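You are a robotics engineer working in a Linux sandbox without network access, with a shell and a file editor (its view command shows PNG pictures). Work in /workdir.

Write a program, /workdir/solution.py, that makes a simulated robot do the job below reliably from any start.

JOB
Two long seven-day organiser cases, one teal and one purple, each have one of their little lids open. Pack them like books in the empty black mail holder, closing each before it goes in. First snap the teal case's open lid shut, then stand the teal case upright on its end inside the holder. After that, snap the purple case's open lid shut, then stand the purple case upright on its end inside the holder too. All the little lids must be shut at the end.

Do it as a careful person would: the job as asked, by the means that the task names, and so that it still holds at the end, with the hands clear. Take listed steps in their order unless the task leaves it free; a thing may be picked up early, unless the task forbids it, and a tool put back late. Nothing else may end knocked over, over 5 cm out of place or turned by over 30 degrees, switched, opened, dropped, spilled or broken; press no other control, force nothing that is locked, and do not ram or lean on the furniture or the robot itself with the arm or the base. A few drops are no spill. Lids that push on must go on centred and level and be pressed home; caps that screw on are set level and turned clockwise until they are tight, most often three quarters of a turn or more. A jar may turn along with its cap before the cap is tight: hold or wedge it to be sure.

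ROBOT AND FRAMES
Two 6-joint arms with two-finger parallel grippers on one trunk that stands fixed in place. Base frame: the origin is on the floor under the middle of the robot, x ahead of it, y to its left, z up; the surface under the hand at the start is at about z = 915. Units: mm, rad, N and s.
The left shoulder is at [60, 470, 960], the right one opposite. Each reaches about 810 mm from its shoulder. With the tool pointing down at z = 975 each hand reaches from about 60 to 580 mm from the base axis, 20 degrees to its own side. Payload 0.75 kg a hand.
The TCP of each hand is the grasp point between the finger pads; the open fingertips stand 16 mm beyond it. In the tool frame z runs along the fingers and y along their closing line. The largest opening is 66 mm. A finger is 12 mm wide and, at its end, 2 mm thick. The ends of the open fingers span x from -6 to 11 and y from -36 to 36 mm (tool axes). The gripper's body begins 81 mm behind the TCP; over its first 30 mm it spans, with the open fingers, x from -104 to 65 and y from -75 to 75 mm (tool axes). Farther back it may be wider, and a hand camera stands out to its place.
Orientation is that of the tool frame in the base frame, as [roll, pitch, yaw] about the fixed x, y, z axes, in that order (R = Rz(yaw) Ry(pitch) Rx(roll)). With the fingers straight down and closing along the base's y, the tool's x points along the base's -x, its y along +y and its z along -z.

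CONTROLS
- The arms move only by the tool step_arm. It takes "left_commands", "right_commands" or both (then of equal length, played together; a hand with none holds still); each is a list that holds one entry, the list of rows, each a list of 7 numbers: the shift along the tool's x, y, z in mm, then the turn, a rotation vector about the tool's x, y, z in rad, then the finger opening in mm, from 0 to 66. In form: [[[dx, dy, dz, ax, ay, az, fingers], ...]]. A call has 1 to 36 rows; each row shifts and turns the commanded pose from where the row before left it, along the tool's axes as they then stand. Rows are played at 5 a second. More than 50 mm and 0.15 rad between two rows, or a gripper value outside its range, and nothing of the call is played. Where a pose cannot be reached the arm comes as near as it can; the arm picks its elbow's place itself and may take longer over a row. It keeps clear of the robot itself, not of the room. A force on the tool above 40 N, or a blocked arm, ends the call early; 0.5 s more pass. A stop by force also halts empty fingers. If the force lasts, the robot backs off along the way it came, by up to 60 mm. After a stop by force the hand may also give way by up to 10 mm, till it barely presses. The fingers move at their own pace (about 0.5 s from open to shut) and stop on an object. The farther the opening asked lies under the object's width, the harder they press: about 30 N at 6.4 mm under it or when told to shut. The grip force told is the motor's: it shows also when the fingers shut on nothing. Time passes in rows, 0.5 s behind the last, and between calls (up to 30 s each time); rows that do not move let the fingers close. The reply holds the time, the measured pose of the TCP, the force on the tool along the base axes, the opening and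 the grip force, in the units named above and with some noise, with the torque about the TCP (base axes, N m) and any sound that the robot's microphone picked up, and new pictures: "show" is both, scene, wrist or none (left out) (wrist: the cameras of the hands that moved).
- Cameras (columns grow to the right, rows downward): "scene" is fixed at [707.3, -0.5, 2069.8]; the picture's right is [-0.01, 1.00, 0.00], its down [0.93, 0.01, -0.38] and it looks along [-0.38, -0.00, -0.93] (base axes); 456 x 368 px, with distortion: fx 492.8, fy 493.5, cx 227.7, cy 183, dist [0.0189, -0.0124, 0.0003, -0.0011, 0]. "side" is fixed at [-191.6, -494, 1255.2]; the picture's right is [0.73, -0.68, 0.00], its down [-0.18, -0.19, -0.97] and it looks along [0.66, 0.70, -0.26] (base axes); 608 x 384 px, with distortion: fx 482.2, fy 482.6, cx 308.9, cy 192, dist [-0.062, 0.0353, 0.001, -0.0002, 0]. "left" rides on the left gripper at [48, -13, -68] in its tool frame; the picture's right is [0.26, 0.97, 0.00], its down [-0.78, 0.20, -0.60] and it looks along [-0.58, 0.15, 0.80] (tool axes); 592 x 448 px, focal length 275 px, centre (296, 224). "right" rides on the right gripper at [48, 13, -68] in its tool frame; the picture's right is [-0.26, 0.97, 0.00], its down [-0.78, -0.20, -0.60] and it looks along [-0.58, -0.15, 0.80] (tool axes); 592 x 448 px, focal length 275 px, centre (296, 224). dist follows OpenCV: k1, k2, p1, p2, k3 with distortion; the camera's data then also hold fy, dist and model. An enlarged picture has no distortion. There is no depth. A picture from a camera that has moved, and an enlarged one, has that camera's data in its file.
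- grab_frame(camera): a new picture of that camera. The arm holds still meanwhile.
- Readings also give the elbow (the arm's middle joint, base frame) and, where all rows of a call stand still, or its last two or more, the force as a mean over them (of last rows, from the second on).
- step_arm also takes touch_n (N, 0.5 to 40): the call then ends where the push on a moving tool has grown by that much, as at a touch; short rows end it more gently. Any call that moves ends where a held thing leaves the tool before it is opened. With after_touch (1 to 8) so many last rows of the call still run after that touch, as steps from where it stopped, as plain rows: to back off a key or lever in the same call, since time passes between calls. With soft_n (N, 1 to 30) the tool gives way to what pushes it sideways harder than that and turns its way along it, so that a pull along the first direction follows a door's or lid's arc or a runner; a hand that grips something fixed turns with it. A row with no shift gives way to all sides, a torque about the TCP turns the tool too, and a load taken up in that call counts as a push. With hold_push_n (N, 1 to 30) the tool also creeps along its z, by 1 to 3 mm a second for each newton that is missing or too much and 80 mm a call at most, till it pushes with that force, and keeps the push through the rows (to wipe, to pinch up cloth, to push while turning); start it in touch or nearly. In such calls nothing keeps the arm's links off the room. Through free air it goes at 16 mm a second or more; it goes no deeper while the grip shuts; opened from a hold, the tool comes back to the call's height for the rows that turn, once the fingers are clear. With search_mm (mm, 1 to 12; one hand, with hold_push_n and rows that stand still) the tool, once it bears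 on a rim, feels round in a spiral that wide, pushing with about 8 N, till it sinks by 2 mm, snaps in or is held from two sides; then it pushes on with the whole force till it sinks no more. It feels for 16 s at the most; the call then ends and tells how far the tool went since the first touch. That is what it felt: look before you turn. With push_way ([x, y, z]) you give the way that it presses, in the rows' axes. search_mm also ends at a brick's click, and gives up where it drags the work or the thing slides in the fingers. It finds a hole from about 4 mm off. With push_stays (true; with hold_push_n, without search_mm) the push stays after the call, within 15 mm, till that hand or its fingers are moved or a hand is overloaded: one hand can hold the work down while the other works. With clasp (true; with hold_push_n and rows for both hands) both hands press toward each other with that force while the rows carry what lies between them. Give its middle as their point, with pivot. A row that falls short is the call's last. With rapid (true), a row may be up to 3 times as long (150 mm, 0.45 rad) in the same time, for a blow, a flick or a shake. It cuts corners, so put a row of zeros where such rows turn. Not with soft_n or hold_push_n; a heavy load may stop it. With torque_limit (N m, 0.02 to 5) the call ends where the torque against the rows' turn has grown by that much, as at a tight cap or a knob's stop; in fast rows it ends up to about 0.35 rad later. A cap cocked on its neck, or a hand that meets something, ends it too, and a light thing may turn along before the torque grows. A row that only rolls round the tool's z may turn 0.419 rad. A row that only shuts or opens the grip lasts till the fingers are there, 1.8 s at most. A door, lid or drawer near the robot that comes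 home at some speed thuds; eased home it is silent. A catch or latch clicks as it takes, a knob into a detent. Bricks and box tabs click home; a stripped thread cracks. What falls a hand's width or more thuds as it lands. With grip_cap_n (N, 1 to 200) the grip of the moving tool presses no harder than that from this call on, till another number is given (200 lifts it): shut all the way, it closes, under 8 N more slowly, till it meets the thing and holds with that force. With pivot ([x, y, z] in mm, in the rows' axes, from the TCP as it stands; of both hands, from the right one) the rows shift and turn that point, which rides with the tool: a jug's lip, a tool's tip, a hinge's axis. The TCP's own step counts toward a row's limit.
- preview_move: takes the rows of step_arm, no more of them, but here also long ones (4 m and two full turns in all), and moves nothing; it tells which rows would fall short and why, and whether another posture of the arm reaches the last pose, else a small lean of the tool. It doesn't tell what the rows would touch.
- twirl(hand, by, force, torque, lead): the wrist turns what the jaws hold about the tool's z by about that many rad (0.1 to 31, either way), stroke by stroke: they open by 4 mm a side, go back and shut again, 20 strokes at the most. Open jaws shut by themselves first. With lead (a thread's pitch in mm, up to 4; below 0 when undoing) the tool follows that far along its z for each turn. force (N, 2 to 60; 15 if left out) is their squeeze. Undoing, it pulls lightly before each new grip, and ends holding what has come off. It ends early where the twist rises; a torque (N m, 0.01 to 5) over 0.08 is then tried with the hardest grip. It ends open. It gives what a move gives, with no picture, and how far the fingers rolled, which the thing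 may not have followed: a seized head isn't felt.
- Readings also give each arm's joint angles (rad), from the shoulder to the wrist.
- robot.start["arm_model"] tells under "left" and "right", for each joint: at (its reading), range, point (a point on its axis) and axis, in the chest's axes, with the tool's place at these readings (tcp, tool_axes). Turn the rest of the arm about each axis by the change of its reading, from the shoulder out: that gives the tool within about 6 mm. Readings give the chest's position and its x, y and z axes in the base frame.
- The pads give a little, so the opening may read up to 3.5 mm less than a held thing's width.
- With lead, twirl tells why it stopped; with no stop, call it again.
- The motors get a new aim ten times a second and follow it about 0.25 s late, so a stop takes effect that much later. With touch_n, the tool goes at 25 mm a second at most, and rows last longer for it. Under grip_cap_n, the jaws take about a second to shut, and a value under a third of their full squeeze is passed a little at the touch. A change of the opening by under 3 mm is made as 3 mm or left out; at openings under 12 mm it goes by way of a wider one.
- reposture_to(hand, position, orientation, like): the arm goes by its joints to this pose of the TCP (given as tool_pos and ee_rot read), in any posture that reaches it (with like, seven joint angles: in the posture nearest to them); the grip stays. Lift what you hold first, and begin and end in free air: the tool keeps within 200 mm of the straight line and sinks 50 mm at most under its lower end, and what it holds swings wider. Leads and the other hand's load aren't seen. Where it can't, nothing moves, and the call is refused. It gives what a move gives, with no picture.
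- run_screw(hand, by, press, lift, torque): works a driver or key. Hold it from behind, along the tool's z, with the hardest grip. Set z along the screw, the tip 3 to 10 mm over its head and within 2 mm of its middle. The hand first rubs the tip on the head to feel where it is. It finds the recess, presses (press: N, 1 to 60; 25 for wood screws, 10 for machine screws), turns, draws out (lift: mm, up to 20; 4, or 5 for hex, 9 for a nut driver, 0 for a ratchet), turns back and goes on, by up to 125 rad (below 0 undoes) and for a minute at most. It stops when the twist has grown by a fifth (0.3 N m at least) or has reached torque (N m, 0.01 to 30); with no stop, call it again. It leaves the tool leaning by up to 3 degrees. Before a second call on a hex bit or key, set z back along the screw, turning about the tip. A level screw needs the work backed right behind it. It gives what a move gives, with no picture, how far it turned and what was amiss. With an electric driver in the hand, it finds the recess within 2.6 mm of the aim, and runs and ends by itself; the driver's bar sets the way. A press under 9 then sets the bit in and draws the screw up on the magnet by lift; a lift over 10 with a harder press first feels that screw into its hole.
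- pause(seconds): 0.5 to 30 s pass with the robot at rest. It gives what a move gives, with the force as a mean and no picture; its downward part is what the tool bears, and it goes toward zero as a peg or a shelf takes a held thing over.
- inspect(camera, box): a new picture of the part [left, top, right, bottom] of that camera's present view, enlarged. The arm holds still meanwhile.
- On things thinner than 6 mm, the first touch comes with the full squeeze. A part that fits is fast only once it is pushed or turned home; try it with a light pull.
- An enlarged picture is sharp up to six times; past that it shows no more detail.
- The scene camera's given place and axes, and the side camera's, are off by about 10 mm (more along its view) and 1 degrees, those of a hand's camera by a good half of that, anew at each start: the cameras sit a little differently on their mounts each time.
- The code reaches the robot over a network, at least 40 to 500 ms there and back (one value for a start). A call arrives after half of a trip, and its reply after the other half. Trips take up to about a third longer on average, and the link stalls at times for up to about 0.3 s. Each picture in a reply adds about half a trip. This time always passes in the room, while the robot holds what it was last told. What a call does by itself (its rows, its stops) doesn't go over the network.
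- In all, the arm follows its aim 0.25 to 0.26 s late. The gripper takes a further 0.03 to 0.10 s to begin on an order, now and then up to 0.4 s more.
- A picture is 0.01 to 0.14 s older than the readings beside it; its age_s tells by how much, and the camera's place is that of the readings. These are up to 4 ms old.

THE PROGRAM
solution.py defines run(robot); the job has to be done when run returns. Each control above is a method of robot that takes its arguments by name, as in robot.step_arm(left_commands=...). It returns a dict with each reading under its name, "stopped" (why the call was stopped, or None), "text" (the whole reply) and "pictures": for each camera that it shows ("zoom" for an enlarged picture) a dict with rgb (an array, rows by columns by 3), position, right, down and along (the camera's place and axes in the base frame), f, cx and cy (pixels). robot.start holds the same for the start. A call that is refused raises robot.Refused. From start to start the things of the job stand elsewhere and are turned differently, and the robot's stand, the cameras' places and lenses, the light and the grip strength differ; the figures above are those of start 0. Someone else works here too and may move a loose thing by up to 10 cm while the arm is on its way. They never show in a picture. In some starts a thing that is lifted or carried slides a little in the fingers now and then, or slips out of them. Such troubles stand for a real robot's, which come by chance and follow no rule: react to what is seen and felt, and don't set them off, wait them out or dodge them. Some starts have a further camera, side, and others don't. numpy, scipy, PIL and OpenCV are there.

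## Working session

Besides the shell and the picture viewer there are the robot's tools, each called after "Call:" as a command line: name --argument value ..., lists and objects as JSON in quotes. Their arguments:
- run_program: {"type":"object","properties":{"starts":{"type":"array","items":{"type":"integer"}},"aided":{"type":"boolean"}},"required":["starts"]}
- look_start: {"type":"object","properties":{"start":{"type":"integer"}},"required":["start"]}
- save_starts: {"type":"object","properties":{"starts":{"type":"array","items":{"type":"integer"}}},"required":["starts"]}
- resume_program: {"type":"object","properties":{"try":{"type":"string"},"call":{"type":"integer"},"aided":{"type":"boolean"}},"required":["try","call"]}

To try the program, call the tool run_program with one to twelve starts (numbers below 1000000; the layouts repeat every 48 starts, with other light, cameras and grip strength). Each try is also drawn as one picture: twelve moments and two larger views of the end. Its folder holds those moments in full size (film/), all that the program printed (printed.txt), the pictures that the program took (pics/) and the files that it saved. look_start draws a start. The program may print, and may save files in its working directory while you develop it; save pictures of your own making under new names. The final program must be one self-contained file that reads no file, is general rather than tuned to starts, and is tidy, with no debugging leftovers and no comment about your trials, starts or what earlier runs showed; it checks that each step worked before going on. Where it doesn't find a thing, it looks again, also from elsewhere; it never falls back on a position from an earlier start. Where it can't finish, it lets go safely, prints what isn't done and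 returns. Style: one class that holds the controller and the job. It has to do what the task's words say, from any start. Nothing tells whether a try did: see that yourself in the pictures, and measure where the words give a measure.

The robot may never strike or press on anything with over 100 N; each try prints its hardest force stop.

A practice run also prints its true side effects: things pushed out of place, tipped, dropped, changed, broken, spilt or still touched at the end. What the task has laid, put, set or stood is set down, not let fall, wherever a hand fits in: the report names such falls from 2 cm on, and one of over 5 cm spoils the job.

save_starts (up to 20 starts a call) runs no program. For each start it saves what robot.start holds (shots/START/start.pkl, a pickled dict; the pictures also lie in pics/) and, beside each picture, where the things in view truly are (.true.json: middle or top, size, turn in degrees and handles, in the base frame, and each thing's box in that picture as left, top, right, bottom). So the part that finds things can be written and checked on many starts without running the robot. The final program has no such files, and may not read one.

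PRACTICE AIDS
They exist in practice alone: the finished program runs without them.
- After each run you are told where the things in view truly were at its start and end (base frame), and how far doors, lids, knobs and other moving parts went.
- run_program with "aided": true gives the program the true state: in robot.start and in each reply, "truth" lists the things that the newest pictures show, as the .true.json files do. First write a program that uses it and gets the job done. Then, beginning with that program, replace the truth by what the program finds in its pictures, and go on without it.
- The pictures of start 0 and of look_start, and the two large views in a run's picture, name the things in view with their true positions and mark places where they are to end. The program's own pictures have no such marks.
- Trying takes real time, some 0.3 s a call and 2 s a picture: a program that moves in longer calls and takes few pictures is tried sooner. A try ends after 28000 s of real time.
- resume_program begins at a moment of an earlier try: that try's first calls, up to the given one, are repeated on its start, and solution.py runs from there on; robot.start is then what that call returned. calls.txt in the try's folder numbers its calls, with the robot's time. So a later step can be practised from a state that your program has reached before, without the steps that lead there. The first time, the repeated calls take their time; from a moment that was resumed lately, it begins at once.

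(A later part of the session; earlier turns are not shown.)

```bash
cd /workdir; cat src/planning.py
```

```text
# ---------------------------------------------------------------- planning
# A plan's risk adds up how near it comes to obstacles and to the ends of the joints' ranges.

def risk_of(clearance):
    return np.exp(np.minimum((10 - clearance) / 5, 20))


def safest(plans):
    return min(plans, key=lambda plan: plan.risk)


def joints_for(arm, T):
    """Joint angles that bring the real hand to poses T; arm.skew leads from the read pose to the real one."""
    return inverse(arm.side, T @ inv(arm.skew))


def path_risk(arm, T, opening, world):
    """Risk of short tool paths T (paths, poses, 4, 4)."""
    q = joints_for(arm, T)
    room = leeway(q).min(1)
    room[~(np.abs(np.diff(q, axis=1)).max((1, 2), initial=0) < 1.2)] = -1
    ok = np.flatnonzero(room > 0.03)
    risk = np.full(len(T), np.inf)
    fingers, palm = finger_balls(opening), palm_balls(arm.side)
    tips = np.interp(fingers[:, 2], (-10, 16), (2, 12))      # the tips are meant to come near the counter
    for part in np.array_split(ok, len(ok) // 300 + 1):
        corners = forward(arm.side, q[part])[1]
        links, radii = link_balls(corners)
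        F, P = apply(T[part], fingers[:, :3]), apply(T[part], palm[:, :3])
        solid = world.fixed + world.holder + arm.avoid
        clear = [gaps(F, fingers[:, 3], solid + world.standing), gaps(F, fingers[:, 3] - tips, [world.counter]),
                 gaps(P, palm[:, 3], solid + world.standing + [world.counter]) - 3,
                 gaps(links, radii, solid + world.standing + [world.counter]) - 5,
                 gaps_to_own_arm(P[..., :-3, :], palm[:-3, 3], corners) + 8]
        if world.lying:
            clear += [gaps(F, fingers[:, 3], world.lying) + 8, gaps(P, palm[:, 3], world.lying)]
        risk[part] = sum(risk_of(c.min(1)) for c in clear)
    risk[ok] += np.exp((0.05 - room[ok]) / 0.08) + np.exp((0.09 - room[ok]) / 0.025)
    for S in world.shunned:
        alike = np.einsum("...ij,ij", T[..., :3, :3], S[:3, :3]) > 2.96
        risk += 2 * (alike & (np.linalg.norm(T[..., :3, 3] - S[:3, 3], axis=-1) < 25)).any(1)
    return risk


# For each face of a case that may be on top: the grasp's place across it, its height, and that of a level hand.
GRIPS = ((-4, 24, 26), (17, 2, 4), (0, -1, -6), (-15, 8, 8))
GRIP_WIDTHS = (48, 31, 48, 31)


def grasp_choices(side, face, leans, alongs):
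    """Grasps from a face of a case that clear it with the palm, their top ends, and what each adds to the risk.
    A grasp lies 'along' from the middle towards the end (+-1) that is to be on top, and leans towards it."""
    end, roll, lean, along = grid((1, -1), (0, np.pi), np.array(leans) * DEG, alongs)
    across, steep, level = GRIPS[face]
    spot = np.c_[end * along, 0 * end + across, steep + (level - steep) * np.sin(lean) ** 2]
    G = pose(turn(0, face * np.pi / 2)) @ pose(turn(1, end * lean) @ turn(2, roll) @ DOWN, spot) @ shift(-3)
    palm = palm_balls(side)
    risk = risk_of(gaps(apply(G, palm[:, :3]), palm[:, 3], case_solid(np.eye(4))))
    ok = (risk < 1) & ((along > 0) | (end > 0))
    return G[ok], end[ok], (risk + 0.1 * (along / 100) ** 2 + 0.1 * np.sin(lean) ** 2)[ok]


def pick_path(T):
    """Poses of an approach and a lift for grasps T; a case is lifted higher out of the holder."""
    lift = np.where(T[..., 2, 3] > COUNTER_Z + RIM, RIM + 20, 50)
    return np.stack([T @ shift(z=-55), T, shift(z=lift) @ T], -3)


def standing_pose(end, facing, x, y):
    """A case on its end on the holder's floor, its underside facing the given way, centred on (x, y)."""
    end, facing, x, y = np.broadcast_arrays(end, facing, x, y)
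    R = turn(2, facing) @ turn(0, (end < 0) * np.pi) @ turn(1, -np.pi / 2)
    section = CASE_SECTION @ R[..., :2, 1:].swapaxes(-1, -2)
    middle = (section.max(-2) + section.min(-2)) / 2
    return pose(R, np.stack([x - middle[..., 0], y - middle[..., 1], np.full(x.shape, FLOOR + CASE_END)], -1))


def entry_path(K, tilt):
    """A case's poses, in the holder's frame, from above the rim down to the standing poses K. It starts
    tilted along the holder by 'tilt', with its foot kept off the end wall, and straightens as it sinks."""
    rim = RIM - FLOOR
    lift = np.array([rim + 32, rim + 18, rim - 5, rim - 35, rim - 65, 15, 0])
    angle = np.asarray(tilt)[..., None] * np.array([1, 1, 0.85, 0.6, 0.3, 0, 0])
    way = np.sign(tilt)[..., None]
    section = apply(K, CASE_POINTS[:6])[..., 0]
    middle, half = (section.max(-1) + section.min(-1))[..., None] / 2, np.ptp(section, axis=-1)[..., None] / 2
    lift = lift + half * np.abs(np.sin(angle))
    reach = way * middle + np.maximum(rim - lift, 0) * np.abs(np.tan(angle)) + half / np.cos(angle)
    back = np.maximum(reach - np.maximum(HOLDER_END - WALL - 14, way * middle + half), 0)
    back[..., :2] = back[..., 2:3]
    return (shift(middle - way * back, 0, FLOOR + lift) @ pose(turn(1, angle))
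            @ shift(-middle, 0, -FLOOR) @ K[..., None, :, :])


def fit_risk(path, world):
    """Risk that a case on paths (paths, poses, 4, 4) meets the holder's walls or topples a case standing in it."""
    P = apply(path, CASE_POINTS)
    return risk_of(gaps(P, 0, holder_walls(world.H, 15)).min(1) + 2) + risk_of(gaps(P, 0, world.standing).min(1)) ** 1.5


def place_risk(arm, G, path, world):
    """Risk of taking a case, held at G, along paths (paths, poses, 4, 4) into the holder and backing off."""
    T = path @ G[..., None, :, :]
    risk = path_risk(arm, np.concatenate([T, T[:, -1:] @ shift(z=-45)], 1), WIDE_OPEN - 2, world)
    ok = np.isfinite(risk)
    risk[ok] += fit_risk(path[ok], world)
    return risk


def placings(arm, G, end, slots, world):
    """For each grasp, the least risky way to stand the case at one of the slots: risks and the case's paths."""
    g, facing, slot, y = grid(np.arange(len(G)), np.arange(-180, 180, 10) * DEG, np.arange(len(slots)), (0, -7))
    K = standing_pose(end[g], facing, np.array(list(slots))[slot], y)
    bias = 0.3 * np.cos(facing) ** 2 + np.array(list(slots.values()))[slot]
    ok = leeway(joints_for(arm, world.H @ K @ G[g])) > 0.03
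    g, K, bias = g[ok], K[ok], bias[ok]
    last = (world.H @ K)[:, None]
    first = path_risk(arm, last @ G[g][:, None], WIDE_OPEN - 2, world) + fit_risk(last, world) + bias
    order = np.argsort(first, kind="stable")[:(first < 12).sum()]
    keep = np.concatenate([order[g[order] == k][:10] for k in range(len(G))])
    i, tilt = grid(keep, np.array([0, -15, 15, -30, 30, -45, 45]) * DEG)
    paths = world.H @ entry_path(K[i], tilt)
    risks = place_risk(arm, G[g[i]], paths, world) + bias[i] + 0.8 * np.abs(tilt)
    risk, path = np.full(len(G), np.inf), np.zeros((len(G),) + paths.shape[1:])
    for j in np.argsort(-risks):
        risk[g[i[j]]], path[g[i[j]]] = risks[j], paths[j]
    return risk, path


STEEP, ALONGS = (-30, -15, 0, 15, 30, 45), (34, 68, 102)
LEANS = STEEP + (60, 75, 90, 97, 105, 112)
SLOTS = (-62, -35, -5, 25, 58)
DETOUR, TOO_RISKY = 1.0, 60.0


def lying_places(face, world):
    """Poses in which a case can lie on the counter, clear of everything, at most a little over an edge."""
    x, y, yaw = grid(np.arange(-40, 300, 20), np.arange(-290, -30, 15), np.arange(-180, 180, 15) * DEG)
    K = pose(turn(2, yaw), np.stack([x, y, 0 * x], -1)) @ RESTS[face]
    P = apply(K, CASE_POINTS)[..., :2]
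    over = np.maximum(np.subtract(COUNTER_FROM, P), P - COUNTER_TO).max((1, 2))
    K = world.room @ K[over < 50]
    return K[gaps(apply(K, CASE_POINTS), 0, world.fixed + world.holder + world.lying) > 25]


def pick_table(arm, places, G, world):
    """The risk of each grasp G (columns) on a case at each of the places (rows)."""
    T = (places[:, None] @ G).reshape(-1, 4, 4)
    return path_risk(arm, pick_path(T), WIDE_OPEN, world).reshape(len(places), len(G))


def plan_relocation(arms, face, starts, goals, goal_risk, world):
    """For a case at each of the starts, the best way to lay it down at one of the goals."""
    plans = [Record(risk=np.inf) for _ in starts]
    for arm in arms:
        G, _, risk = grasp_choices(arm.side, face, STEEP, (0, *ALONGS))
        take = risk + pick_table(arm, starts, G, world)
        useful = np.argsort(take.min(0))[:40]
        G, take = G[useful], take[:, useful]
        leave = goal_risk[:, None] + pick_table(arm, goals, G, world) + DETOUR
        q = joints_for(arm, goals[:, None] @ G)
        for i, K in enumerate(starts):
            total = take[i] + leave + 0.08 * np.nan_to_num(np.abs(q - joints_for(arm, K @ G)).sum(-1))
            goal, g = np.unravel_index(total.argmin(), total.shape)
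            if total[goal, g] < plans[i].risk:
                plans[i] = Record(risk=total[goal, g], arm=arm, grasp=G[g], goal=goals[goal], path=None)
    return plans


def onward_risks(arm, G, risks, limit, places, world):
    """For a case at each of the places, the least risk of taking it into the holder by one of the grasps G."""
    least, useful = np.full(len(places), np.inf), 0
    for j in np.argsort(risks):
        if risks[j] < limit and useful < 8:
            picks = pick_table(arm, places, G[j][None], world)[:, 0]
            least, useful = np.minimum(least, risks[j] + picks), useful + (picks < 3).any()
    return least


def plan_standing(arms, face, K, slots, world):
    """The next step for the case at K: either a grasp from that face and a path into the holder, or, where
    that is less risky, a grasp and a goal on the counter from which it can be taken better."""
    best, options = Record(risk=np.inf), []
    for arm in arms:
        G, end, risk = grasp_choices(arm.side, face, LEANS, ALONGS)
        placing, paths = placings(arm, G, end, slots, world)
        risk = risk + placing
        total = risk + pick_table(arm, K[None], G, world)[0]
        options.append((arm, G, risk))
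        j = total.argmin()
        if total[j] < best.risk:
            best = Record(risk=total[j], arm=arm, grasp=G[j], goal=None, path=paths[j])
    places = lying_places(face, world)
    risk = np.min([onward_risks(*option, min(best.risk - 1.5 * DETOUR, TOO_RISKY), places, world)
                   for option in options], 0)
    top = np.argsort(risk)[:200]
    if not len(top) or best.risk <= risk[top[0]] + DETOUR:
        return best
    best = safest([best] + plan_relocation(arms, face, K[None], places[top], risk[top], world))
    if best.risk <= risk[top[0]] + 4 * DETOUR:
        return best
    stops = places[np.linspace(0, len(places) - 1, 90).astype(int)]
    onward = np.array([plan.risk for plan in plan_relocation(arms, face, stops, places[top], risk[top], world)])
    return safest([best] + plan_relocation(arms, face, K[None], stops, onward, world))


def slot_costs(arms, K, world):
    """For each slot, the risk that a case standing there leaves for the next one, which lies at K."""
    costs = []
    for x in SLOTS:
        then = Record(**{**vars(world), "lying": [], "standing": [box((x - 29, -26, 0), (x + 29, 26, 242), world.H)]})
        free = {other: 0 for other in SLOTS if abs(other - x) > 55}
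        costs.append(min(plan_standing(arms, face_up(K), K, free, then).risk, TOO_RISKY / 2))
    return dict(zip(SLOTS, np.subtract(costs, min(costs))))


def stroke_poses(paths):
    """Poses of the shut hand, in many attitudes, in which its lowest point follows one of the paths."""
    path, back, along, yaw = grid(np.arange(len(paths)), np.arange(-30, 46, 15) * DEG, np.arange(-45, 46, 15) * DEG,
                                  np.arange(0, 360, 30) * DEG)
    R = turn(0, -back) @ turn(1, along) @ turn(2, yaw) @ DOWN
    corners = TIP_CORNERS @ R.swapaxes(-1, -2)
    weights = np.exp(-corners[..., 2:] / 0.7)
    return pose(R[:, None], np.array(paths)[path] - (weights * corners).sum(1)[:, None] / weights.sum(1)[:, None])


def finger_risk(G, boxes):
    """Risk that the shut fingers brush the boxes on paths G."""
    fingers = finger_balls(0)
    return risk_of(gaps(apply(G, fingers[:, :3]), fingers[:, 3], boxes).min(1) + 8)


def best_stroke(arms, K, G, cost, world):
    """The least risky of the strokes G on a case at K: an arm and its poses in the case's frame."""
    cost = cost + 3 * (1 + G[:, 0, 2, 2])      # a leaning hand yields sideways as it presses
    plans = []
    for arm in arms:
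        risk = cost + path_risk(arm, K @ G, 0, world) + path_risk(arm, K @ G[:, :1], WIDE_OPEN, world)
        plans.append(Record(risk=risk.min(), arm=arm, path=G[risk.argmin()]))
    return safest(plans)


def plan_closing(arms, K, lids, world):
    """A stroke that ends on the front of the first open lid; it starts behind the lid if that stands up."""
    i = min(lids)
    if lids[i] > 15 * DEG:
        paths = [[(y, 112), (y, 62), (15, 60), (0, 56), (-8, 48), (-12, 40), (-15, 35)] for y in (30, 42, 54)]
    else:
        paths = [[(-15, 112), (-15, 62), (-15, 35)]]
    G = stroke_poses([[(LID_PITCH * (i - 3), y, z) for y, z in path] for path in paths])
    forwards, others = -G[:, 0, 1, 2], tab_boxes(lids)[:i] + tab_boxes(lids)[i + 1:]
    G[:, -1, 1, 3] += 8 * forwards      # a hand that points forwards would tip the case sooner
    cost = (4 * np.maximum(-forwards, 0) + 0.2 * G[:, 0, 1, 0] ** 2 + 0.1 * G[:, 0, 0, 0] * np.sign(i - 3)
            + finger_risk(G[:, :2], case_solid(np.eye(4), lids)) + finger_risk(shift(z=-7) @ G[:, -1:], others))
    return best_stroke(arms, K, G, cost, world)


def plan_righting(arms, K, lids, world):
    """A stroke across the top of a case that lies on its side, from its lids towards its underside."""
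    rest = RESTS[face_up(K)]
    way = -np.sign(rest[1, 2])
    G = stroke_poses([[(x, -75 * way, 112), (x, -75 * way, 73), (x, -75 * way, 38), (x, 10 * way, 38)]
                      for x in LID_PITCH * np.arange(-2.5, 3)])
    beside_lid = np.min([np.abs(G[:, -1, 0, 3] - LID_PITCH * (i - 3)) for i in lids], 0)
    cost = finger_risk(G[:, :3], case_solid(rest, lids)) + risk_of(beside_lid - 30) + (G[:, -1, 0, 3] / 100) ** 2
    plan = best_stroke(arms, K @ inv(rest), G, cost, world)
    return Record(risk=plan.risk, arm=plan.arm, path=inv(rest) @ plan.path)


def awkwardness(arms, K, lids, world):
    """The least risk in shutting the open lids of a case at K and in picking it up."""
    picks = []
    for arm in arms:
        G, _, risk = grasp_choices(arm.side, 0, STEEP, (0, *ALONGS))
        picks.append((risk + pick_table(arm, K[None], G, world)[0]).min())
    return min(picks) + (plan_closing(arms, K, lids, world).risk if lids else 0)


def plan_dragging(arms, K, lids, world):
    """A stroke that draws a case along the counter to a less awkward place; None if that isn't worth it."""
    best, limit = None, min(awkwardness(arms, K, lids, world), TOO_RISKY) - 2 * DETOUR
    outline = apply(K, CASE_POINTS * (1, 1, 0) + (0, 0, 14))
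    for length, heading in product((30, 45, 60, 80), np.arange(0, 360, 20) * DEG):
        way = length * np.array([np.cos(heading), np.sin(heading), 0])
        goal, swept = K @ shift(*way), outline + np.linspace(0, 1, 6)[:, None, None] * (K[:3, :3] @ way)
        clear = gaps(swept, 0, world.fixed + world.holder)
        toll = length / 100 + risk_of(gaps(swept[1:], 0, world.lying).min() + 13)     # the other case may be nudged
        if limit < toll + 1 or clear.min() < min(clear[0] - 1, 12):
            continue
        if not on_counter((inv(world.room) @ goal)[:2, 3], (60, 70, 70, 70)):
            continue
        risk = toll + awkwardness(arms, goal, lids, world)
        if risk < limit:
            spots = [np.array([LID_PITCH * (i - 3), -6 * np.sin(heading), 28]) for i in range(1, 6) if i not in lids]
            G = stroke_poses([[spot + (0, 0, 84), spot + (0, 0, 34), spot + (0, 0, 7), spot + way,
                               spot + way + (0, 0, 84)] for spot in spots])
            cost = finger_risk(shift(z=-7) @ G[:, 1:3], tab_boxes(lids)) + (G[:, 2, 0, 3] / 150) ** 2
            plan = best_stroke(arms, K, G, cost, world)
            if risk + plan.risk < limit:
                best, limit = Record(arm=plan.arm, path=plan.path[:3], way=K[:3, :3] @ way), risk + plan.risk
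    return best


def plan_overlook(arm, lens, spot, world):
    """The least risky pose from which a hand's camera has a good view of a spot."""
    x, y, z, pitch, yaw = grid((-80, 0, 80, 160), (-110, -170, -230), (170, 230, 290), np.array([0, 30, 60]) * DEG,
                               np.arange(0, 360, 30) * DEG)
    T = world.room @ pose(turn(2, yaw) @ turn(1, -pitch) @ DOWN, np.c_[x, y, z])
    X = apply(inv(T @ lens), spot)
    risk = path_risk(arm, T[:, None], WIDE_OPEN, world) + 4 * np.arccos(X[:, 2] / np.linalg.norm(X, axis=1)) ** 2
    return Record(risk=risk.min(), arm=arm, pose=T[risk.argmin()])


def clearances(arm, q, load, world):
    """How far postures q keep the arm, and a case held at 'load' in the tool frame, from everything."""
    solid = world.fixed + world.holder + world.standing + world.lying + [world.counter] + arm.avoid
    T, corners = forward(arm.side, q)
    palm = palm_balls(arm.side)[:-3]
    least = np.minimum(gaps(*arm_balls(arm.side, q, arm.opening, arm.skew), solid),
                       gaps_to_own_arm(apply(T, palm[:, :3]), palm[:, 3], corners) + 18)
    if load is not None:
        P = apply(T @ arm.skew @ load, CASE_POINTS)
        least = np.minimum(least, np.minimum(gaps(P, 0, solid), gaps_to_own_arm(P, 0, corners)))
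    return least


JOINT_REACH = np.array([500, 450, 400, 220, 280, 150])     # about how far a joint's turn moves things, per rad


def joint_line(a, b, step):
    n = int(np.linalg.norm((b - a) * JOINT_REACH) / step) + 1
    return a + np.linspace(0, 1, n + 1)[1:, None] * (b - a)


def swing_clearances(T, load, world):
    """How far a case held by hands at T stays from the holder and what stands in it, should it swing down a bit."""
    (x, _, z), down = load[:3, 3], -T[:, 2, :3]
    swing = np.clip(np.arctan2(z * down[:, 0] - x * down[:, 2], x * down[:, 0] + z * down[:, 2]), -35 * DEG, 35 * DEG)
    K = T[:, None] @ pose(turn(1, swing[:, None] * (0, 0.5, 1))) @ load
    return gaps(apply(K, CASE_POINTS.reshape(-1, 6, 3)[::2].reshape(-1, 3)), 0, world.holder + world.standing).min(1)


def travel_toll(arm, q, load, world):
    """What it costs to pass through postures q, and their clearances."""
    clear = clearances(arm, q, load, world)
    toll = 1 + np.exp(np.minimum((22 - clear) / 5, 12))
    toll += np.clip(-gaps(*arm_balls(arm.side, q, 0, arm.skew), UNSEEN) / 10, 0, 10)
    if load is not None:
        T = forward(arm.side, q)[0] @ arm.skew
        middle = (inv(world.room) @ T @ load)[:, :3, 3]
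        inside = np.minimum(middle[:, :2] - COUNTER_FROM, COUNTER_TO - middle[:, :2]).min(1)
        toll += np.clip((50 - inside) / 25, 0, 6) + middle[:, 2] / 200      # should it slip, the counter is to catch it
        toll += np.exp((35 - np.maximum(swing_clearances(T, load, world), 0)) / 9)
    return toll, clear


def zigzag(arm, poses):
    """Poses that lead through the given ones with shoulder and elbow turning the same way, by turns up and down."""
    q = joints_for(arm, np.array(poses))
    for a, b in zip(q, q[1:]):
        line = np.linspace(a, b, int(abs(b[2] - a[2]) / 0.03) + 2)
        for before, after in zip(line, line[1:]):
            peak = np.r_[after[0], np.minimum(before, after)[1:3] - 0.005, after[3:]]
            T, corners = forward(arm.side, np.array([peak, after]))
            yield shift(*corners[3][0] - corners[3][1]) @ T[1] @ arm.skew
            yield T[1] @ arm.skew


def stopovers(arm, way, rng):
    """Postures that a better way may lead through: behind the ends of this one, above it and all round it."""
    ends = forward(arm.side, way[[0, -1]])[0]
    along = rng.choice(np.vstack([joint_line(a, b, 20) for a, b in zip(way, way[1:])]), 150)
    scatter = rng.normal(0, (0.3, 0.3, 0.3, 0.5, 0.4, 0.5), along.shape) * rng.random((len(along), 1))
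    poses = [[T @ shift(z=-d) for T in ends for d in (25, 60, 110)]]
    poses += [shift(z=np.array([25, 60, 110, 170, 240, 320])) @ T for T in ends]
    for T in [*ends] * 25 + [*forward(arm.side, along)[0]]:
        poses += [[nudge(T, rng.normal((0, 0, 200, 0, 0, 0), (90, 90, 110, 0.3, 0.3, 0.3)) * rng.random())]]
    q = np.vstack([inverse(arm.side, np.vstack(poses)), along + scatter])
    return q[leeway(q) > np.clip(leeway(way[0]), 0, 0.05)]


def any_way(start, goal, is_free, rng):
    """Grow a tree of free moves from each end till the two meet; the postures on the way, or None."""
    low = np.maximum(np.minimum(start, goal) - 1.2, JOINT_MIN + 0.05)
    high = np.minimum(np.maximum(start, goal) + 1.2, JOINT_MAX - 0.05)
    trees = [[[start]], [[goal]]]      # each holds the chains of postures from its root
    for step in range(1200):
        target, tips = rng.uniform(low, high), {}
        for k in (step % 2, 1 - step % 2):
            chain = trees[k][np.linalg.norm(([c[-1] for c in trees[k]] - target) * JOINT_REACH, axis=1).argmin()]
            line = joint_line(chain[-1], target, 12)[:None if tips else 20]
            free = np.cumprod(is_free(line)).sum()
            if free < min(len(line), 3):
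                break
            target = line[-1] if free == len(line) else line[free - 2]
            tips[k] = chain + [target]
            trees[k].append(tips[k])
            if len(tips) == 2 and free == len(line):
                return np.array(tips[0] + tips[1][-2::-1])
    return None


def plan_travel(arm, start, goal, load, world):
    """Postures from start to goal on a short way that keeps clear of everything; None if there is none."""
    rng = np.random.default_rng(len(world.shunned))
    allowed = min(clearances(arm, np.array([start, goal]), load, world).min() - 3, 6)

    def improved(way):
        q = stopovers(arm, way, rng)
        q = np.vstack([way, q[clearances(arm, q, load, world) > 8]])
        length = np.linalg.norm((q[:, None] - q) * JOINT_REACH, axis=-1)
        tolls = travel_toll(arm, q, load, world)[0]
        cost = 30 + length * (tolls[:, None] + tolls) / 2 * np.maximum(length / 400, 1)
        tried = np.eye(len(q), dtype=bool)
        best = list(range(len(way)))
        for step in range(151):      # legs are tried only as they come to lie on the cheapest way
            legs = [(a, b) for a, b in zip(best, best[1:]) if not tried[a, b]]
            for a, b in legs:
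                tolls, clear = travel_toll(arm, joint_line(q[a], q[b], 12), load, world)
                cost[a, b] = cost[b, a] = 30 + length[a, b] * tolls.mean() * (1 if clear.min() > allowed else 1e6)
                tried[a, b] = tried[b, a] = True
            known = cost if step < 150 else np.where(tried, cost, np.inf)
            before, best = dijkstra(known, indices=len(way) - 1, return_predecessors=True)[1], [0]
            while best[-1] != len(way) - 1:
                best.append(before[best[-1]])
            if tried[best[:-1], best[1:]].all():
                return q[best]

    def least_clearance(way):
        return min(clearances(arm, joint_line(a, b, 12), load, world).min() for a, b in zip(way, way[1:]))

    way = improved(np.array([start, goal]))
    if least_clearance(way) <= allowed:
        way = any_way(start, goal, lambda q: clearances(arm, q, load, world) > allowed + 2, rng)
        if way is None:
            return None
        way = improved(way)
    for _ in range(3):
        if load is not None or len(way) > 3 or least_clearance(way) < allowed + 12:
            way = improved(way)
    return way


def resting_posture(arm, now, eyes, world):
    """A posture over the robot's own table that is out of the way of the work and of the cameras' view of it."""
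    x, y, z, pitch = grid(np.arange(-40, 200, 40), np.arange(130, 340, 40), (1000, 1060, 1120),
                          np.array([0, 30, 60]) * DEG)
    spots = np.c_[x, y * np.sign(SHOULDER[arm.side][1]), z]
    way = spots - SHOULDER[arm.side]
    q = inverse(arm.side, pose(turn(2, np.arctan2(way[:, 1], way[:, 0])) @ turn(1, np.pi - pitch), spots))
    q = q[leeway(q) > 0.15]
    centres, radii = arm_balls(arm.side, q, WIDE_OPEN, arm.skew)
    work = apply(world.room, np.array([(0, 0, 200), (-80, -40, 100), (0, -230, 0), (200, -100, 0), (0, -150, 200)]))
    cost = travel_toll(arm, q, None, world)[0] + 0.1 * np.abs(q - now).sum(1)
    cost += 5 * np.exp(-gaps(centres, radii, [box((-200, -330, 0), (300, 40, 400), world.room)]) / 60)
    for eye, spot in product(eyes, work):
        line = (spot - eye) / np.linalg.norm(spot - eye)
        beside = (np.linalg.norm(np.cross(centres - eye, line), axis=-1) - radii).min(1)
        cost += 0.5 * np.exp(-np.maximum(beside, 0) / 30)
    return q[cost.argmin()]
```

```bash
cd /workdir; cat src/vision.py
```

```text
# ---------------------------------------------------------------- pictures

def make_view(picture):
    """A picture, undistorted and white-balanced, with its camera's matrix K and given pose T."""
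    K = np.array([[picture["f"], 0, picture["cx"] - 0.5],
                  [0, picture.get("fy", picture["f"]), picture["cy"] - 0.5], [0, 0, 1]])
    rgb = np.ascontiguousarray(picture["rgb"])
    if picture.get("dist") is not None:
        rgb = cv2.undistort(rgb, K, np.array(picture["dist"], float))
    im = cv2.GaussianBlur(rgb.astype(np.float32), (0, 0), 0.7)
    some = im[::3, ::3].reshape(-1, 3)
    grey = some[(some.mean(1) > 70) & (some.max(1) < 250) & (np.ptp(some, axis=1) < 0.3 * some.mean(1))]
    if len(grey) > 100:
        grey = grey[grey.mean(1) >= np.median(grey.mean(1))]
        im /= np.median(grey / grey.mean(1, keepdims=True), 0)
    R = Rotation.from_matrix(np.c_[picture["right"], picture["down"], picture["along"]]).as_matrix()
    return Record(T=pose(R, picture["position"]), K=K, im=im, size=np.array(im.shape[1::-1]))


def likeness(im, name):
    """How surely, from 0 to 1, pixels have the colour of the thing named."""
    r, g, b = np.moveaxis(im, -1, 0)
    y = (r + g + b) / 3 + 25
    if name == "teal":
        like = ((np.minimum(g, b + 0.05 * y) - r - np.maximum(0, b - g - 0.12 * y)) / y - 0.06) / 0.11
    elif name == "purple":
        like = np.minimum(np.minimum(r + 0.08 * y, b) - g - np.maximum(0, r - b), 4 * (r - g) + 0.1 * y) / y * 10 - 1
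    else:
        like = np.log(150 / (np.maximum(np.maximum(r, g), b) + 4)) / 3.2
    return np.clip(like, 0, 1)


def project(view, X):
    return X[..., :2] / np.maximum(X[..., 2:], 1) * view.K.diagonal()[:2] + view.K[:2, 2]


def rays_through(view, u):
    return np.c_[(u - view.K[:2, 2]) / view.K.diagonal()[:2], np.ones(len(u))]


def sample(im, u):
    """An image's values at the places u (sets, points, 2); zero outside it."""
    parts = np.array_split(np.asarray(u, np.float32), len(u) // 30000 + 1)
    return np.concatenate([cv2.remap(im, part, None, cv2.INTER_LINEAR) for part in parts])


def cast(boxes, origin, rays):
    """For each ray, the first box that it hits (or -1), how far along the ray, and on which axis' face."""
    which, far, axis = np.full(len(rays), -1), np.full(len(rays), np.inf), np.zeros(len(rays), int)
    for i, (T, half) in enumerate(boxes):
        o, d = (origin - T[:3, 3]) @ T[:3, :3], rays @ T[:3, :3]
        d[np.abs(d) < 1e-9] = 1e-9
        entries = (-np.sign(d) * half - o) / d
        entry = entries.max(1)
        hit = (entry < ((np.sign(d) * half - o) / d).min(1)) & (entry > 0) & (entry < far)
        which[hit], far[hit], axis[hit] = i, entry[hit], entries[hit].argmax(1)
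    return which, far, axis


def depth_map(view, eye, centres, radii, boxes):
    """For a camera at 'eye', how near the given balls and boxes are at each pixel, or close beside it."""
    w, h = view.size // 4
    X, depth = apply(inv(eye), centres), np.full((h, w), 1e4, np.float32)
    for i in np.argsort(-X[:, 2]):
        if X[i, 2] > radii[i] + 12:
            u = np.clip(project(view, X[i]) / 4, -1e4, 1e4).round().astype(int).tolist()
            cv2.circle(depth, u, int(radii[i] * view.K[0, 0] / X[i, 2] / 4 + 0.7), X[i, 2], -1)
    rays = rays_through(view, np.c_[tuple(grid(np.arange(h), np.arange(w))[::-1])] * 4 + 1.5)
    depth = np.minimum(depth, cast(moved(inv(eye), boxes), np.zeros(3), rays)[1].reshape(h, w).astype(np.float32))
    return cv2.resize(cv2.erode(depth, np.ones((3, 3))), view.size.tolist(), interpolation=cv2.INTER_NEAREST)


# ---------------------------------------------------------------- matching a thing's shape to a picture
# A sight is one thing in one picture: its name and open lids, the view, the depth of what may hide it,
# and the chains of frames that lead to the camera (eye) and to the thing. M is its pose before the camera.

def edge_points(boxes, step):
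    """Points along the boxes' edges, with the edges' directions and the ways that point out of the box."""
    found = []
    for (T, half), k, s, t in product(boxes, range(3), (-1, 1), (-1, 1)):
        if half[k] >= 2:
            n = max(1, int(2 * half[k] / step))
            out = np.roll([0, s, t], k)
            X = out * half + np.outer((2 * np.arange(n) + 1) / n - 1, np.eye(3)[k] * half)
            found.append(np.c_[apply(T, X), np.tile(np.r_[T[:3, k], T[:3, :3] @ out], (n, 1))])
    return np.split(np.vstack(found), 3, 1)


def mouth_points(step):
    """Like edge_points, round the holder's mouth."""
    x, y = HOLDER_END - WALL, HOLDER_SIDE - WALL
    P, D, out = edge_points([box((-x, -y, RIM), (x, y, RIM))], step)
    return P[out[:, 2] > 0], D[out[:, 2] > 0], out[out[:, 2] > 0] * (1, 1, 0)


def finger_points(opening):
    """Like edge_points, along the fingers' outline as their own camera sees it."""
    lines = [((18.2, 20.7, -30), (8.3, 0.2, 18), (0, 1, 0.3), np.linspace(0.25, 0.96, 20)),
             ((8.3, -0.2, 18), (-1.7, -0.3, 17.8), (0, -1, 1), np.linspace(0.25, 0.8, 6)),
             ((-1.7, -0.3, 17.8), (-17.8, 3.9, -30), (-1, -1, 0), np.linspace(0.04, 0.9, 20))]
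    found = []
    for s, (a, b, out, shares) in product((-1, 1), lines if opening > 20 else lines[:1]):
        way = np.subtract(b, a)
        found += [np.array([a + t * way + (0, opening / 2, 0), way / np.linalg.norm(way), out]) * (1, s, 1)
                  for t in shares]
    return np.swapaxes(found, 0, 1)


def rough_fit(sight, M):
    """How well poses M fill a thing's outline with its colour and leave the surroundings free of it."""
    if sight.name == "holder":
        P, _, out = map(np.vstack, zip(edge_points(holder_solid(), 60), mouth_points(18)))
        margin, gain, least = 7, 4, 0.3
    else:
        P, _, out = edge_points([box((-CASE_END, -26, 0), (CASE_END, 22, 28))], 22)
        margin, gain, least = 7, 0.7, 0.45
    like, scores = likeness(sight.view.im, sight.name), []
    for part in np.array_split(M, len(M) // 5000 + 1):
        X = apply(part, P - margin * out)
        u = project(sight.view, X)
        inner, outer = sample(like, u), sample(like, project(sight.view, apply(part, P + margin * out)))
        score = np.clip(gain * (inner - outer), -1, 1) + 0.3 * inner + np.minimum(inner / least - 1, 0)
        scores.append((score * (sample(sight.depth, u) > np.maximum(X[..., 2], 1))).mean(1))
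    return np.concatenate(scores)


def finger_contrast(sight, M):
    """How well the fingers' outline, at poses M, follows steps of brightness in a picture."""
    (P, _, out), Y = finger_points(sight.opening), np.log(sight.view.im.max(2) + 10)
    inner, outer = (sample(Y, project(sight.view, apply(M, P + s * out))) for s in (-0.6, 0.6))
    return np.minimum(np.maximum((outer - inner) / 0.5, (inner - outer) / 0.8), 1).mean(1)


def seen_edges(sight, M, boxes, P, D):
    """Of edge points P with directions D, those in sight: indices, pixels, normals, what lies on each side."""
    view, X, eye = sight.view, apply(M, P), inv(M)[:3, 3]
    u = project(view, X)
    along = project(view, X + D @ M[:3, :3].T) - u
    length = np.linalg.norm(along, axis=1)
    ok = (X[:, 2] > 15) & (u > 6).all(1) & (u < view.size - 7).all(1) & (length * X[:, 2] > 0.2 * view.K[0, 0])
    i = np.flatnonzero(ok & (sample(sight.depth, u[None])[0] > X[:, 2]))
    i = i[cast(boxes, eye, P[i] - eye)[1] > 1 - 1 / X[i, 2]]
    n = along[i] / length[i, None] @ [[0, 1], [-1, 0]]
    return i, u[i], n, [cast(boxes, eye, rays_through(view, u[i] + s * n) @ M[:3, :3]) for s in (-1.5, 1.5)]


def profiles(view, u, n, reach):
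    """The picture along the normals n through the pixels u."""
    steps, along = np.arange(-reach - 5, reach + 6)[:, None], n @ [[0, 1], [-1, 0]]
    places = [np.clip((u + k * along)[:, None] + steps * n[:, None], 0, view.size - 1) for k in (-1.5, 0, 1.5)]
    return sum(sample(view.im, place) for place in places) / 3


def ahead(A, *steps):
    """The mean of profiles A so many pixels farther along."""
    return sum(np.roll(A, -k, axis=1) for k in steps) / len(steps)


def best_steps(P, u, n, score, fine, least):
    """The match of edge points P: in each profile the best scoring place, refined on the peak of 'fine'."""
    reach, row = score.shape[1] // 2 - 5, np.arange(len(score))
    steps = np.arange(-reach - 5, reach + 6)
    k = (score * np.exp(-0.6 * (steps / reach) ** 2) * (np.abs(steps) <= reach)).argmax(1)
    value, k = score[row, k], np.clip(k, 2, len(steps) - 3)
    k += np.argmax([fine[row, k + j] for j in (-1, 0, 1)], 0) - 1
    a, b, c = (fine[row, k + j] for j in (-1, 0, 1))
    offset = steps[k] + np.clip(0.5 * (a - c) / np.minimum(a - 2 * b + c, -1e-6), -0.5, 0.5)
    return Record(P=P, n=n, u=u + offset[:, None] * n, weight=np.clip(2 * value, 0, 1) * (value > least))


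def match_case(sight, M, reach):
    """A case's outline and, once it is nearly in place, the lids' borders and the seams between them."""
    boxes, scale = case_boxes(sight.lids), sight.view.K[0, 0] / max(60, np.linalg.norm(M[:3, 3]))
    P, D, _ = edge_points(boxes, np.clip(6 / scale, 2.5, 6))
    seams = [(LID_PITCH * (i - 2.5), y, 27.8) for i in range(LIDS - 1) if not {i, i + 1} & set(sight.lids)
             for y in np.linspace(-27, 19, 12)]
    is_seam = np.r_[np.zeros(len(P), bool), np.ones(len(seams), bool)]
    P, D = np.vstack([P] + seams), np.vstack([D] + [(0, 1, 0)] * len(seams))
    i, u, n, (A, B) = seen_edges(sight, M, boxes, P, D)
    a, b = (np.where(which < 0, 0, 1 + which % 2) for which, _, _ in (A, B))    # nothing, body or tab, lid
    n[a < b] *= -1
    in_seam = (np.abs(P[i, 0] % LID_PITCH - 17) < 1.5) & (np.abs(P[i, 0]) < 110) & (P[i, 2] < 29) & (D[i, 1] > 0.9)
    outline = ~in_seam & (a * b == 0) & (a + b > 0)
    border = ~in_seam & (a * b == 2) & (np.where(a < b, B[2], A[2]) == 2)
    keep = outline | (reach <= 8) & (is_seam[i] | border)
    if keep.sum() < 8:
        return None
    i, u, n, outline = i[keep], u[keep], n[keep], outline[keep, None]
    I, seam = profiles(sight.view, u, n, reach), is_seam[i, None]
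    C, Y = likeness(I, sight.name), np.log(I.mean(2) + 15)
    slope = np.linalg.norm(ahead(I, 1) - ahead(I, -1), axis=2)
    inner, outer, w = ahead(C, -2, -3), ahead(C, 2, 3), int(np.clip(round(1.3 * scale + 0.5), 2, 4))
    edge = np.maximum(inner - outer, 0) * np.minimum(1, 0.4 + slope / 60) * (1 + slope / 400)
    fall = 2 * np.maximum(ahead(Y, -1) - ahead(Y, 1), 0) * inner * outer
    dip = 3 * np.maximum(np.minimum(ahead(Y, w), ahead(Y, -w)) - Y, 0) * ahead(C, w) * ahead(C, -w)
    score = np.where(outline, edge, np.where(seam, dip, fall))
    return best_steps(P[i], u, n, score, np.where(seam, -Y, slope), 0.2)


def match_dark(sight, M, reach):
    """The outline of the black fingers, or that of the black holder and of its mouth, which is darker still."""
    if sight.name in LENSES:
        boxes, (P, D, out) = [], finger_points(sight.opening)
        count, reach = len(P), min(reach, 4)
    else:
        boxes, step = holder_solid(), np.clip(6 * np.linalg.norm(M[:3, 3]) / sight.view.K[0, 0], 3, 8)
        P, D, out = map(np.vstack, zip(mouth_points(step), edge_points(boxes, step)))
        count = len(mouth_points(step)[0])
    i, u, n, (A, B) = seen_edges(sight, M, boxes, P, D)
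    outward = ((project(sight.view, apply(M, P[i] + out[i])) - u) * n).sum(1) > 0
    n[np.where(i < count, ~outward, A[0] < 0)] *= -1
    keep = (i < count) != ((A[0] < 0) != (B[0] < 0))
    if keep.sum() < 8:
        return None
    G = profiles(sight.view, u[keep], n[keep], reach).max(2)
    Y, dark = np.log(G + 10), np.clip((120 - np.minimum(ahead(G, -2), ahead(G, -3))) / 40, 0, 1)
    rise = np.maximum(ahead(Y, 1, 2) - ahead(Y, -1, -2), 0) * dark
    return best_steps(P[i][keep], u[keep], n[keep], rise, ahead(G, 1) - ahead(G, -1), 0.18)


def match(sight, M, reach):
    return (match_case if sight.name in COLOURS else match_dark)(sight, M, reach)


def misses(view, M, found):
    """How many pixels the edges found lie beside those of the thing at M."""
    return ((found.u - project(view, apply(M, found.P))) * found.n).sum(1)


def agreement(sight, M):
    """How many edge points of a thing at M are seen in their place, and how many were looked for."""
    found = match(sight, M, 4)
    if found is None:
        return np.zeros(2)
    return np.array([((np.abs(misses(sight.view, M, found)) < 1.6) & (found.weight > 0)).sum(), len(found.P)])


# ---------------------------------------------------------------- the belief about where everything is
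# It holds the poses of the fixed cameras, of each real hand against its reading, of each hand's lens
# and of the things, and each arm's true joint angles less their readings, with the covariance of all errors.

LENSES = ("left lens", "right lens")
FRAMES = ("scene", "side", "left", "right", "holder") + LENSES + COLOURS
OFFSETS = ("left joints", "right joints")
BLOCK = {name: slice(6 * i, 6 * i + 6) for i, name in enumerate(FRAMES + OFFSETS)}
LEVEL = np.array([1, 1, 0.03, 0.01, 0.01, 0.4])      # the doubt about a thing that lies on the counter
ANYHOW = np.array([1, 1, 0.7, 0.7, 0.7, 0.7])       # and about one that may have turned any way


def loosen(belief, name, spread):
    """Add to the doubt about a frame's shifts (mm) and turns (degrees) along its parent's axes."""
    belief.cov[BLOCK[name], BLOCK[name]] += np.diag((np.asarray(spread) * np.repeat([1, DEG], 3)) ** 2)


def assume(belief, name, T, spread):
    belief.pose[name] = T
    belief.cov[BLOCK[name]] = belief.cov[:, BLOCK[name]] = 0
    loosen(belief, name, spread)


def blank_belief():
    return Record(pose=dict.fromkeys(FRAMES, np.eye(4)), offsets=dict.fromkeys(OFFSETS, np.zeros(6)),
                  cov=np.diag(np.repeat([1, (1.3 * DEG) ** 2], (6 * len(FRAMES), 6 * len(OFFSETS)))))


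def copy_of(belief):
    return Record(pose=dict(belief.pose), offsets=dict(belief.offsets), cov=belief.cov.copy())


def carry_over(belief, side, change):
    """Let a hand's error follow its joints' offsets to a posture in which the tool's jacobian differs by 'change'."""
    F = np.eye(len(belief.cov))
    F[BLOCK[side], BLOCK[side + " joints"]] = change
    belief.pose[side] = nudge(belief.pose[side], change @ belief.offsets[side + " joints"])
    belief.cov = F @ belief.cov @ F.T


def chained(belief, chain):
    """The pose at the end of a chain of given poses and named frames."""
    T = np.eye(4)
    for link in chain:
        T = T @ (belief.pose[link] if isinstance(link, str) else link)
    return T


def relation(belief, sight):
    """A thing's pose before the camera, and how that follows the errors of the frames."""
    to_camera = inv(chained(belief, sight.eye))
    M, J = to_camera @ chained(belief, sight.thing), np.zeros((6, len(belief.cov)))
    for chain, sign in ((sight.thing, 1), (sight.eye, -1)):
        for k, link in enumerate(chain):
            if isinstance(link, str):
                parent = to_camera @ chained(belief, chain[:k])
                R, lever = parent[:3, :3], M[:3, 3] - (parent @ belief.pose[link])[:3, 3]
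                J[:, BLOCK[link]] += sign * np.block([[R, np.cross(R.T, lever).T], [0 * R, R]])
    return M, J


def rough_pose(belief, sight):
    """The pose before the camera, among those that the belief allows, that fits the picture best."""
    M, J = relation(belief, sight)
    root, best = np.linalg.cholesky(J @ belief.cov @ J.T + 1e-9 * np.eye(6)), np.zeros(6)
    for scale in (1.3, 0.6, 0.3, 0.15):
        draws = best + scale * np.vstack([np.zeros(6), np.random.default_rng(int(100 * scale)).normal(size=(500, 6))])
        best = draws[(rough_fit(sight, nudge(M, draws @ root.T)) - 0.002 * (draws ** 2).sum(1)).argmax()]
    return nudge(M, root @ best)


def rough_errors(belief, sights, count):
    """Distinct errors of the frames, among those that the belief allows, that best fit one camera's sights."""
    relations, rng = [relation(belief, sight) for sight in sights], np.random.default_rng(0)
    scene = relation(belief, Record(eye=sights[0].eye, thing=["holder"]))[1]
    basis = np.linalg.solve(np.linalg.cholesky(scene @ belief.cov @ scene.T), scene @ belief.cov)

    def fit(draws):
        fits = [rough_fit(sight, nudge(M, draws @ basis @ J.T)) for sight, (M, J) in zip(sights, relations)]
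        return sum(fits) - 0.002 * (draws ** 2).sum(1)

    draws = rng.normal(0, 1.3, (6000, 6))
    scores = fit(draws)
    for _ in range(count):
        best = draws[scores.argmax()]
        scores[np.linalg.norm(draws - best, axis=1) < 1.5] = -np.inf
        for scale in (0.3, 0.12):
            near = best + rng.normal(0, scale, (150, 6))
            best = near[fit(near).argmax()]
        yield best @ basis


def corrected(belief, errors):
    return {name: nudge(belief.pose[name], errors[BLOCK[name]]) for name in FRAMES}


def adjusted(belief, sights, start=None):
    """The belief that fits both the old one and the sights; the search may start from given errors of the frames."""
    new, prior = copy_of(belief), np.linalg.inv(belief.cov)
    offset = np.zeros(len(prior)) if start is None else start
    new.pose, rough = corrected(belief, offset), [sight for sight in sights if sight.name in COLOURS and start is None]
    for reach in [None] * bool(rough) + [14, 8, 5, 3]:
        if reach is None:
            matches = [(sight, match(sight, rough_pose(new, sight), 14)) for sight in rough]
        else:
            matches = [(sight, match(sight, relation(new, sight)[0], reach)) for sight in sights]
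        for width in (40, 15, 6, 3) if reach is None else np.maximum(reach / np.array([2, 3, 4]), 0.9):
            A, b = prior.copy(), -prior @ offset
            for sight, found in matches:
                if found is not None:
                    M, J = relation(new, sight)
                    X, r = apply(M, found.P), misses(sight.view, M, found)
                    g = found.n * sight.view.K.diagonal()[:2] / X[:, 2:]
                    g = np.c_[g, -(g * X[:, :2]).sum(1) / X[:, 2]]
                    J = np.c_[g, np.cross(X - M[:3, 3], g)] @ J
                    weight = found.weight / (1 + (r / width) ** 2) ** 2 / (2 * min(width, 2)) ** 2
                    A, b = A + J.T @ (J * weight[:, None]), b + J.T @ (r * weight)
            offset = offset + np.linalg.solve(A, b)
            new.pose = corrected(belief, offset)
    new.offsets = {name: belief.offsets[name] + offset[BLOCK[name]] for name in OFFSETS}
    new.cov = np.linalg.inv(A)
    return new


def poses_on_counter(belief, sights, rests, around, reach):
    """Poses on the counter, in any of the ways to rest, at the spots where the sights show a thing's colour."""
    steps = np.arange(-reach, reach + 1, 14)
    x, y = grid(around[0] + steps, around[1] + steps)
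    spots, likes = np.c_[x, y, 0 * x + COUNTER_Z], np.zeros(len(x))
    for sight in sights:
        X = apply(inv(chained(belief, sight.eye)), spots + (0, 0, RIM if sight.name == "holder" else 20))
        like, u = cv2.dilate(likeness(sight.view.im, sight.name), np.ones((9, 9))), project(sight.view, X)[None]
        likes += np.where(sample(sight.depth, u) > X[:, 2], sample(like, u), 0.5)[0] / len(sights)
    spots = spots[np.argsort(-likes)[:np.clip((likes > 0.45).sum(), 20, 900 / np.sqrt(len(rests))).astype(int)]]
    spot, yaw, rest = grid(np.arange(len(spots)), np.arange(0, 360, 10) * DEG, np.arange(len(rests)))
    return pose(turn(2, yaw), spots[spot]) @ np.array(rests)[rest]


def propped_rests():
    """The ways in which a case can lie with one end on something."""
    T = (pose(turn(1, np.array([-28, -17, -8, 8, 17, 28]) * DEG))[:, None] @ RESTS).reshape(-1, 4, 4)
    return shift(z=-COUNTER_Z - height_of(T)) @ T


def poses_in_holder():
    """Poses, in the holder's frame, in which a case may stand or lean in it."""
    x, y, across, along, facing, end = np.random.default_rng(0).uniform(-1, 1, (6, 60000))
    R = turn(1, 55 * DEG * along ** 3) @ turn(0, 18 * DEG * across ** 3) @ turn(2, np.pi * facing)
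    K = pose(R @ turn(1, np.sign(end) * np.pi / 2), np.c_[90 * x, 25 * y, 0 * x] + CASE_END * R[:, :, 2]) @ shift(z=-13)
    K = shift(z=FLOOR - COUNTER_Z - height_of(K)) @ K
    return K[gaps(apply(K, CASE_POINTS), 0, holder_walls(np.eye(4), 60)) > -4]


def poses_in_hand(slip):
    """Poses to which a case may have slid in the fingers from 'slip'."""
    rng = np.random.default_rng(0)
    spread = np.array([20, 2, 20, 8 * DEG, 35 * DEG, 8 * DEG]) * rng.uniform(0.1, 1.3, (8000, 1))
    return nudge(slip, spread * rng.normal(size=spread.shape))


def lens_poses(given, sights):
    """The few distinct poses of a hand's lens, near the given one, that fit its sights of the fingers best."""
    rng = np.random.default_rng(0)
    T = shift(*rng.normal(0, 5.5, (3, 8000))) @ given
    scores = sum(finger_contrast(sight, inv(T)) for sight in sights)
    for _ in range(4):
        near = shift(*rng.normal(0, 1, (3, 300))) @ T[scores.argmax()]
        scores[np.linalg.norm(T[:, :3, 3] - near[:, :3, 3].mean(0), axis=1) < 4] = -np.inf
        yield near[sum(finger_contrast(sight, inv(near)) for sight in sights).argmax()]


def fit_at(belief, sights, T):
    """The rough fit of a thing to its sights for each of the poses T of its frame."""
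    trial = Record(pose={**belief.pose, sights[0].name: T})
    return sum(rough_fit(sight, inv(chained(belief, sight.eye)) @ chained(trial, sight.thing)) for sight in sights)


def best_fits(belief, sights, T, count, free=LEVEL):
    """The distinct poses, near those given and changed only in the 'free' ways, that fit the sights best."""
    draws = np.random.default_rng(0).normal(size=(300, 6)) * free * np.repeat([1, DEG], 3)
    scores, places = fit_at(belief, sights, T), []
    for _ in range(count):
        best = T[scores.argmax()]
        alike = np.einsum("nij,ij->n", T[:, :3, :3], best[:3, :3]) > 2.7
        scores[alike & (np.linalg.norm(T[:, :3, 3] - best[:3, 3], axis=1) < 45)] = -np.inf
        for scale in (7, 3):
            near = nudge(best, scale * draws)
            best = near[fit_at(belief, sights, near).argmax()]
        places.append(best)
    return np.array(places)[np.argsort(-fit_at(belief, sights, np.array(places)))]


def edge_counts(belief, sights):
    return sum(agreement(sight, relation(belief, sight)[0]) for sight in sights)


def support(belief, sights):
    """The edge points seen in their place, less those that are missing; few of these count, as a view may be barred."""
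    return sum(max(edge_counts(belief, [sight]) @ (2, -1), -30) for sight in sights)


def share_seen(belief, sights):
    seen, sought = edge_counts(belief, sights)
    return (seen + 2) / (sought + 4)


def realigned(belief, mount, sights, own):
    """Like adjusted, after a wide search for the pose of the frame that carries the camera with the 'own' sights."""
    doubtful = copy_of(belief)
    loosen(doubtful, mount, (6, 6, 6, 1.5, 1.5, 1.5))
    start = max(rough_errors(doubtful, own, 14), key=lambda errors: support(adjusted(doubtful, own, errors), own))
    return adjusted(doubtful, sights, start)


def with_lids(sights, lids):
    return [Record(**{**vars(sight), "lids": lids}) for sight in sights]


def read_lids(belief, sights, angles=(70,), fewest=0):
    """The open lids of a case, with their angles, as they fit the sights best."""
    lids, score = {}, support(belief, with_lids(sights, {}))
    while True:
        options = [{**lids, i: angle * DEG} for i in range(LIDS) if i not in lids for angle in angles]
        scores = [support(belief, with_lids(sights, option)) for option in options]
        if len(lids) >= fewest and max(scores, default=-np.inf) < score + 20:
            return lids
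        lids, score = options[int(np.argmax(scores))], max(scores)


def refitted(belief, sights, T, spread):
    """The belief that fits the sights of a thing which is taken to be near T."""
    guess = copy_of(belief)
    assume(guess, sights[0].name, T, spread)
    return adjusted(guess, with_lids(sights, {}))


def identify(belief, sights, places, spread, fewest_lids=0):
    """Of the places where a thing may be, the one best borne out, with the belief and the open lids there."""
    results = []
    for T in places:
        fitted = refitted(belief, sights, T, spread)
        may_be_open = sights[0].name in COLOURS and T[2, 2] > -0.5
        lids = read_lids(fitted, sights, fewest=fewest_lids) if may_be_open else {}
        seen = with_lids(sights, lids)
        results.append(Record(score=support(fitted, seen), share=share_seen(fitted, seen), belief=fitted, lids=lids))
    return max(results, key=lambda result: result.score)


def spun(belief, sights, T):
    """The best fitting pose of a case about the same long axis as at T; a rough fit can't tell how it faces."""
    spin, end = grid(np.arange(0, 360, 24) * DEG, (0, np.pi))
    spins, score = shift(0, -2, 15) @ pose(turn(2, end) @ turn(0, spin)) @ shift(0, 2, -15), -np.inf
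    for _ in range(3):
        fits = [refitted(belief, sights, place, 6 * ANYHOW) for place in T @ spins]
        scores = [support(fit, sights) for fit in fits]
        if max(scores) < score + 5:
            break
        T, score = fits[np.argmax(scores)].pose[sights[0].name], max(scores)
    return T
```

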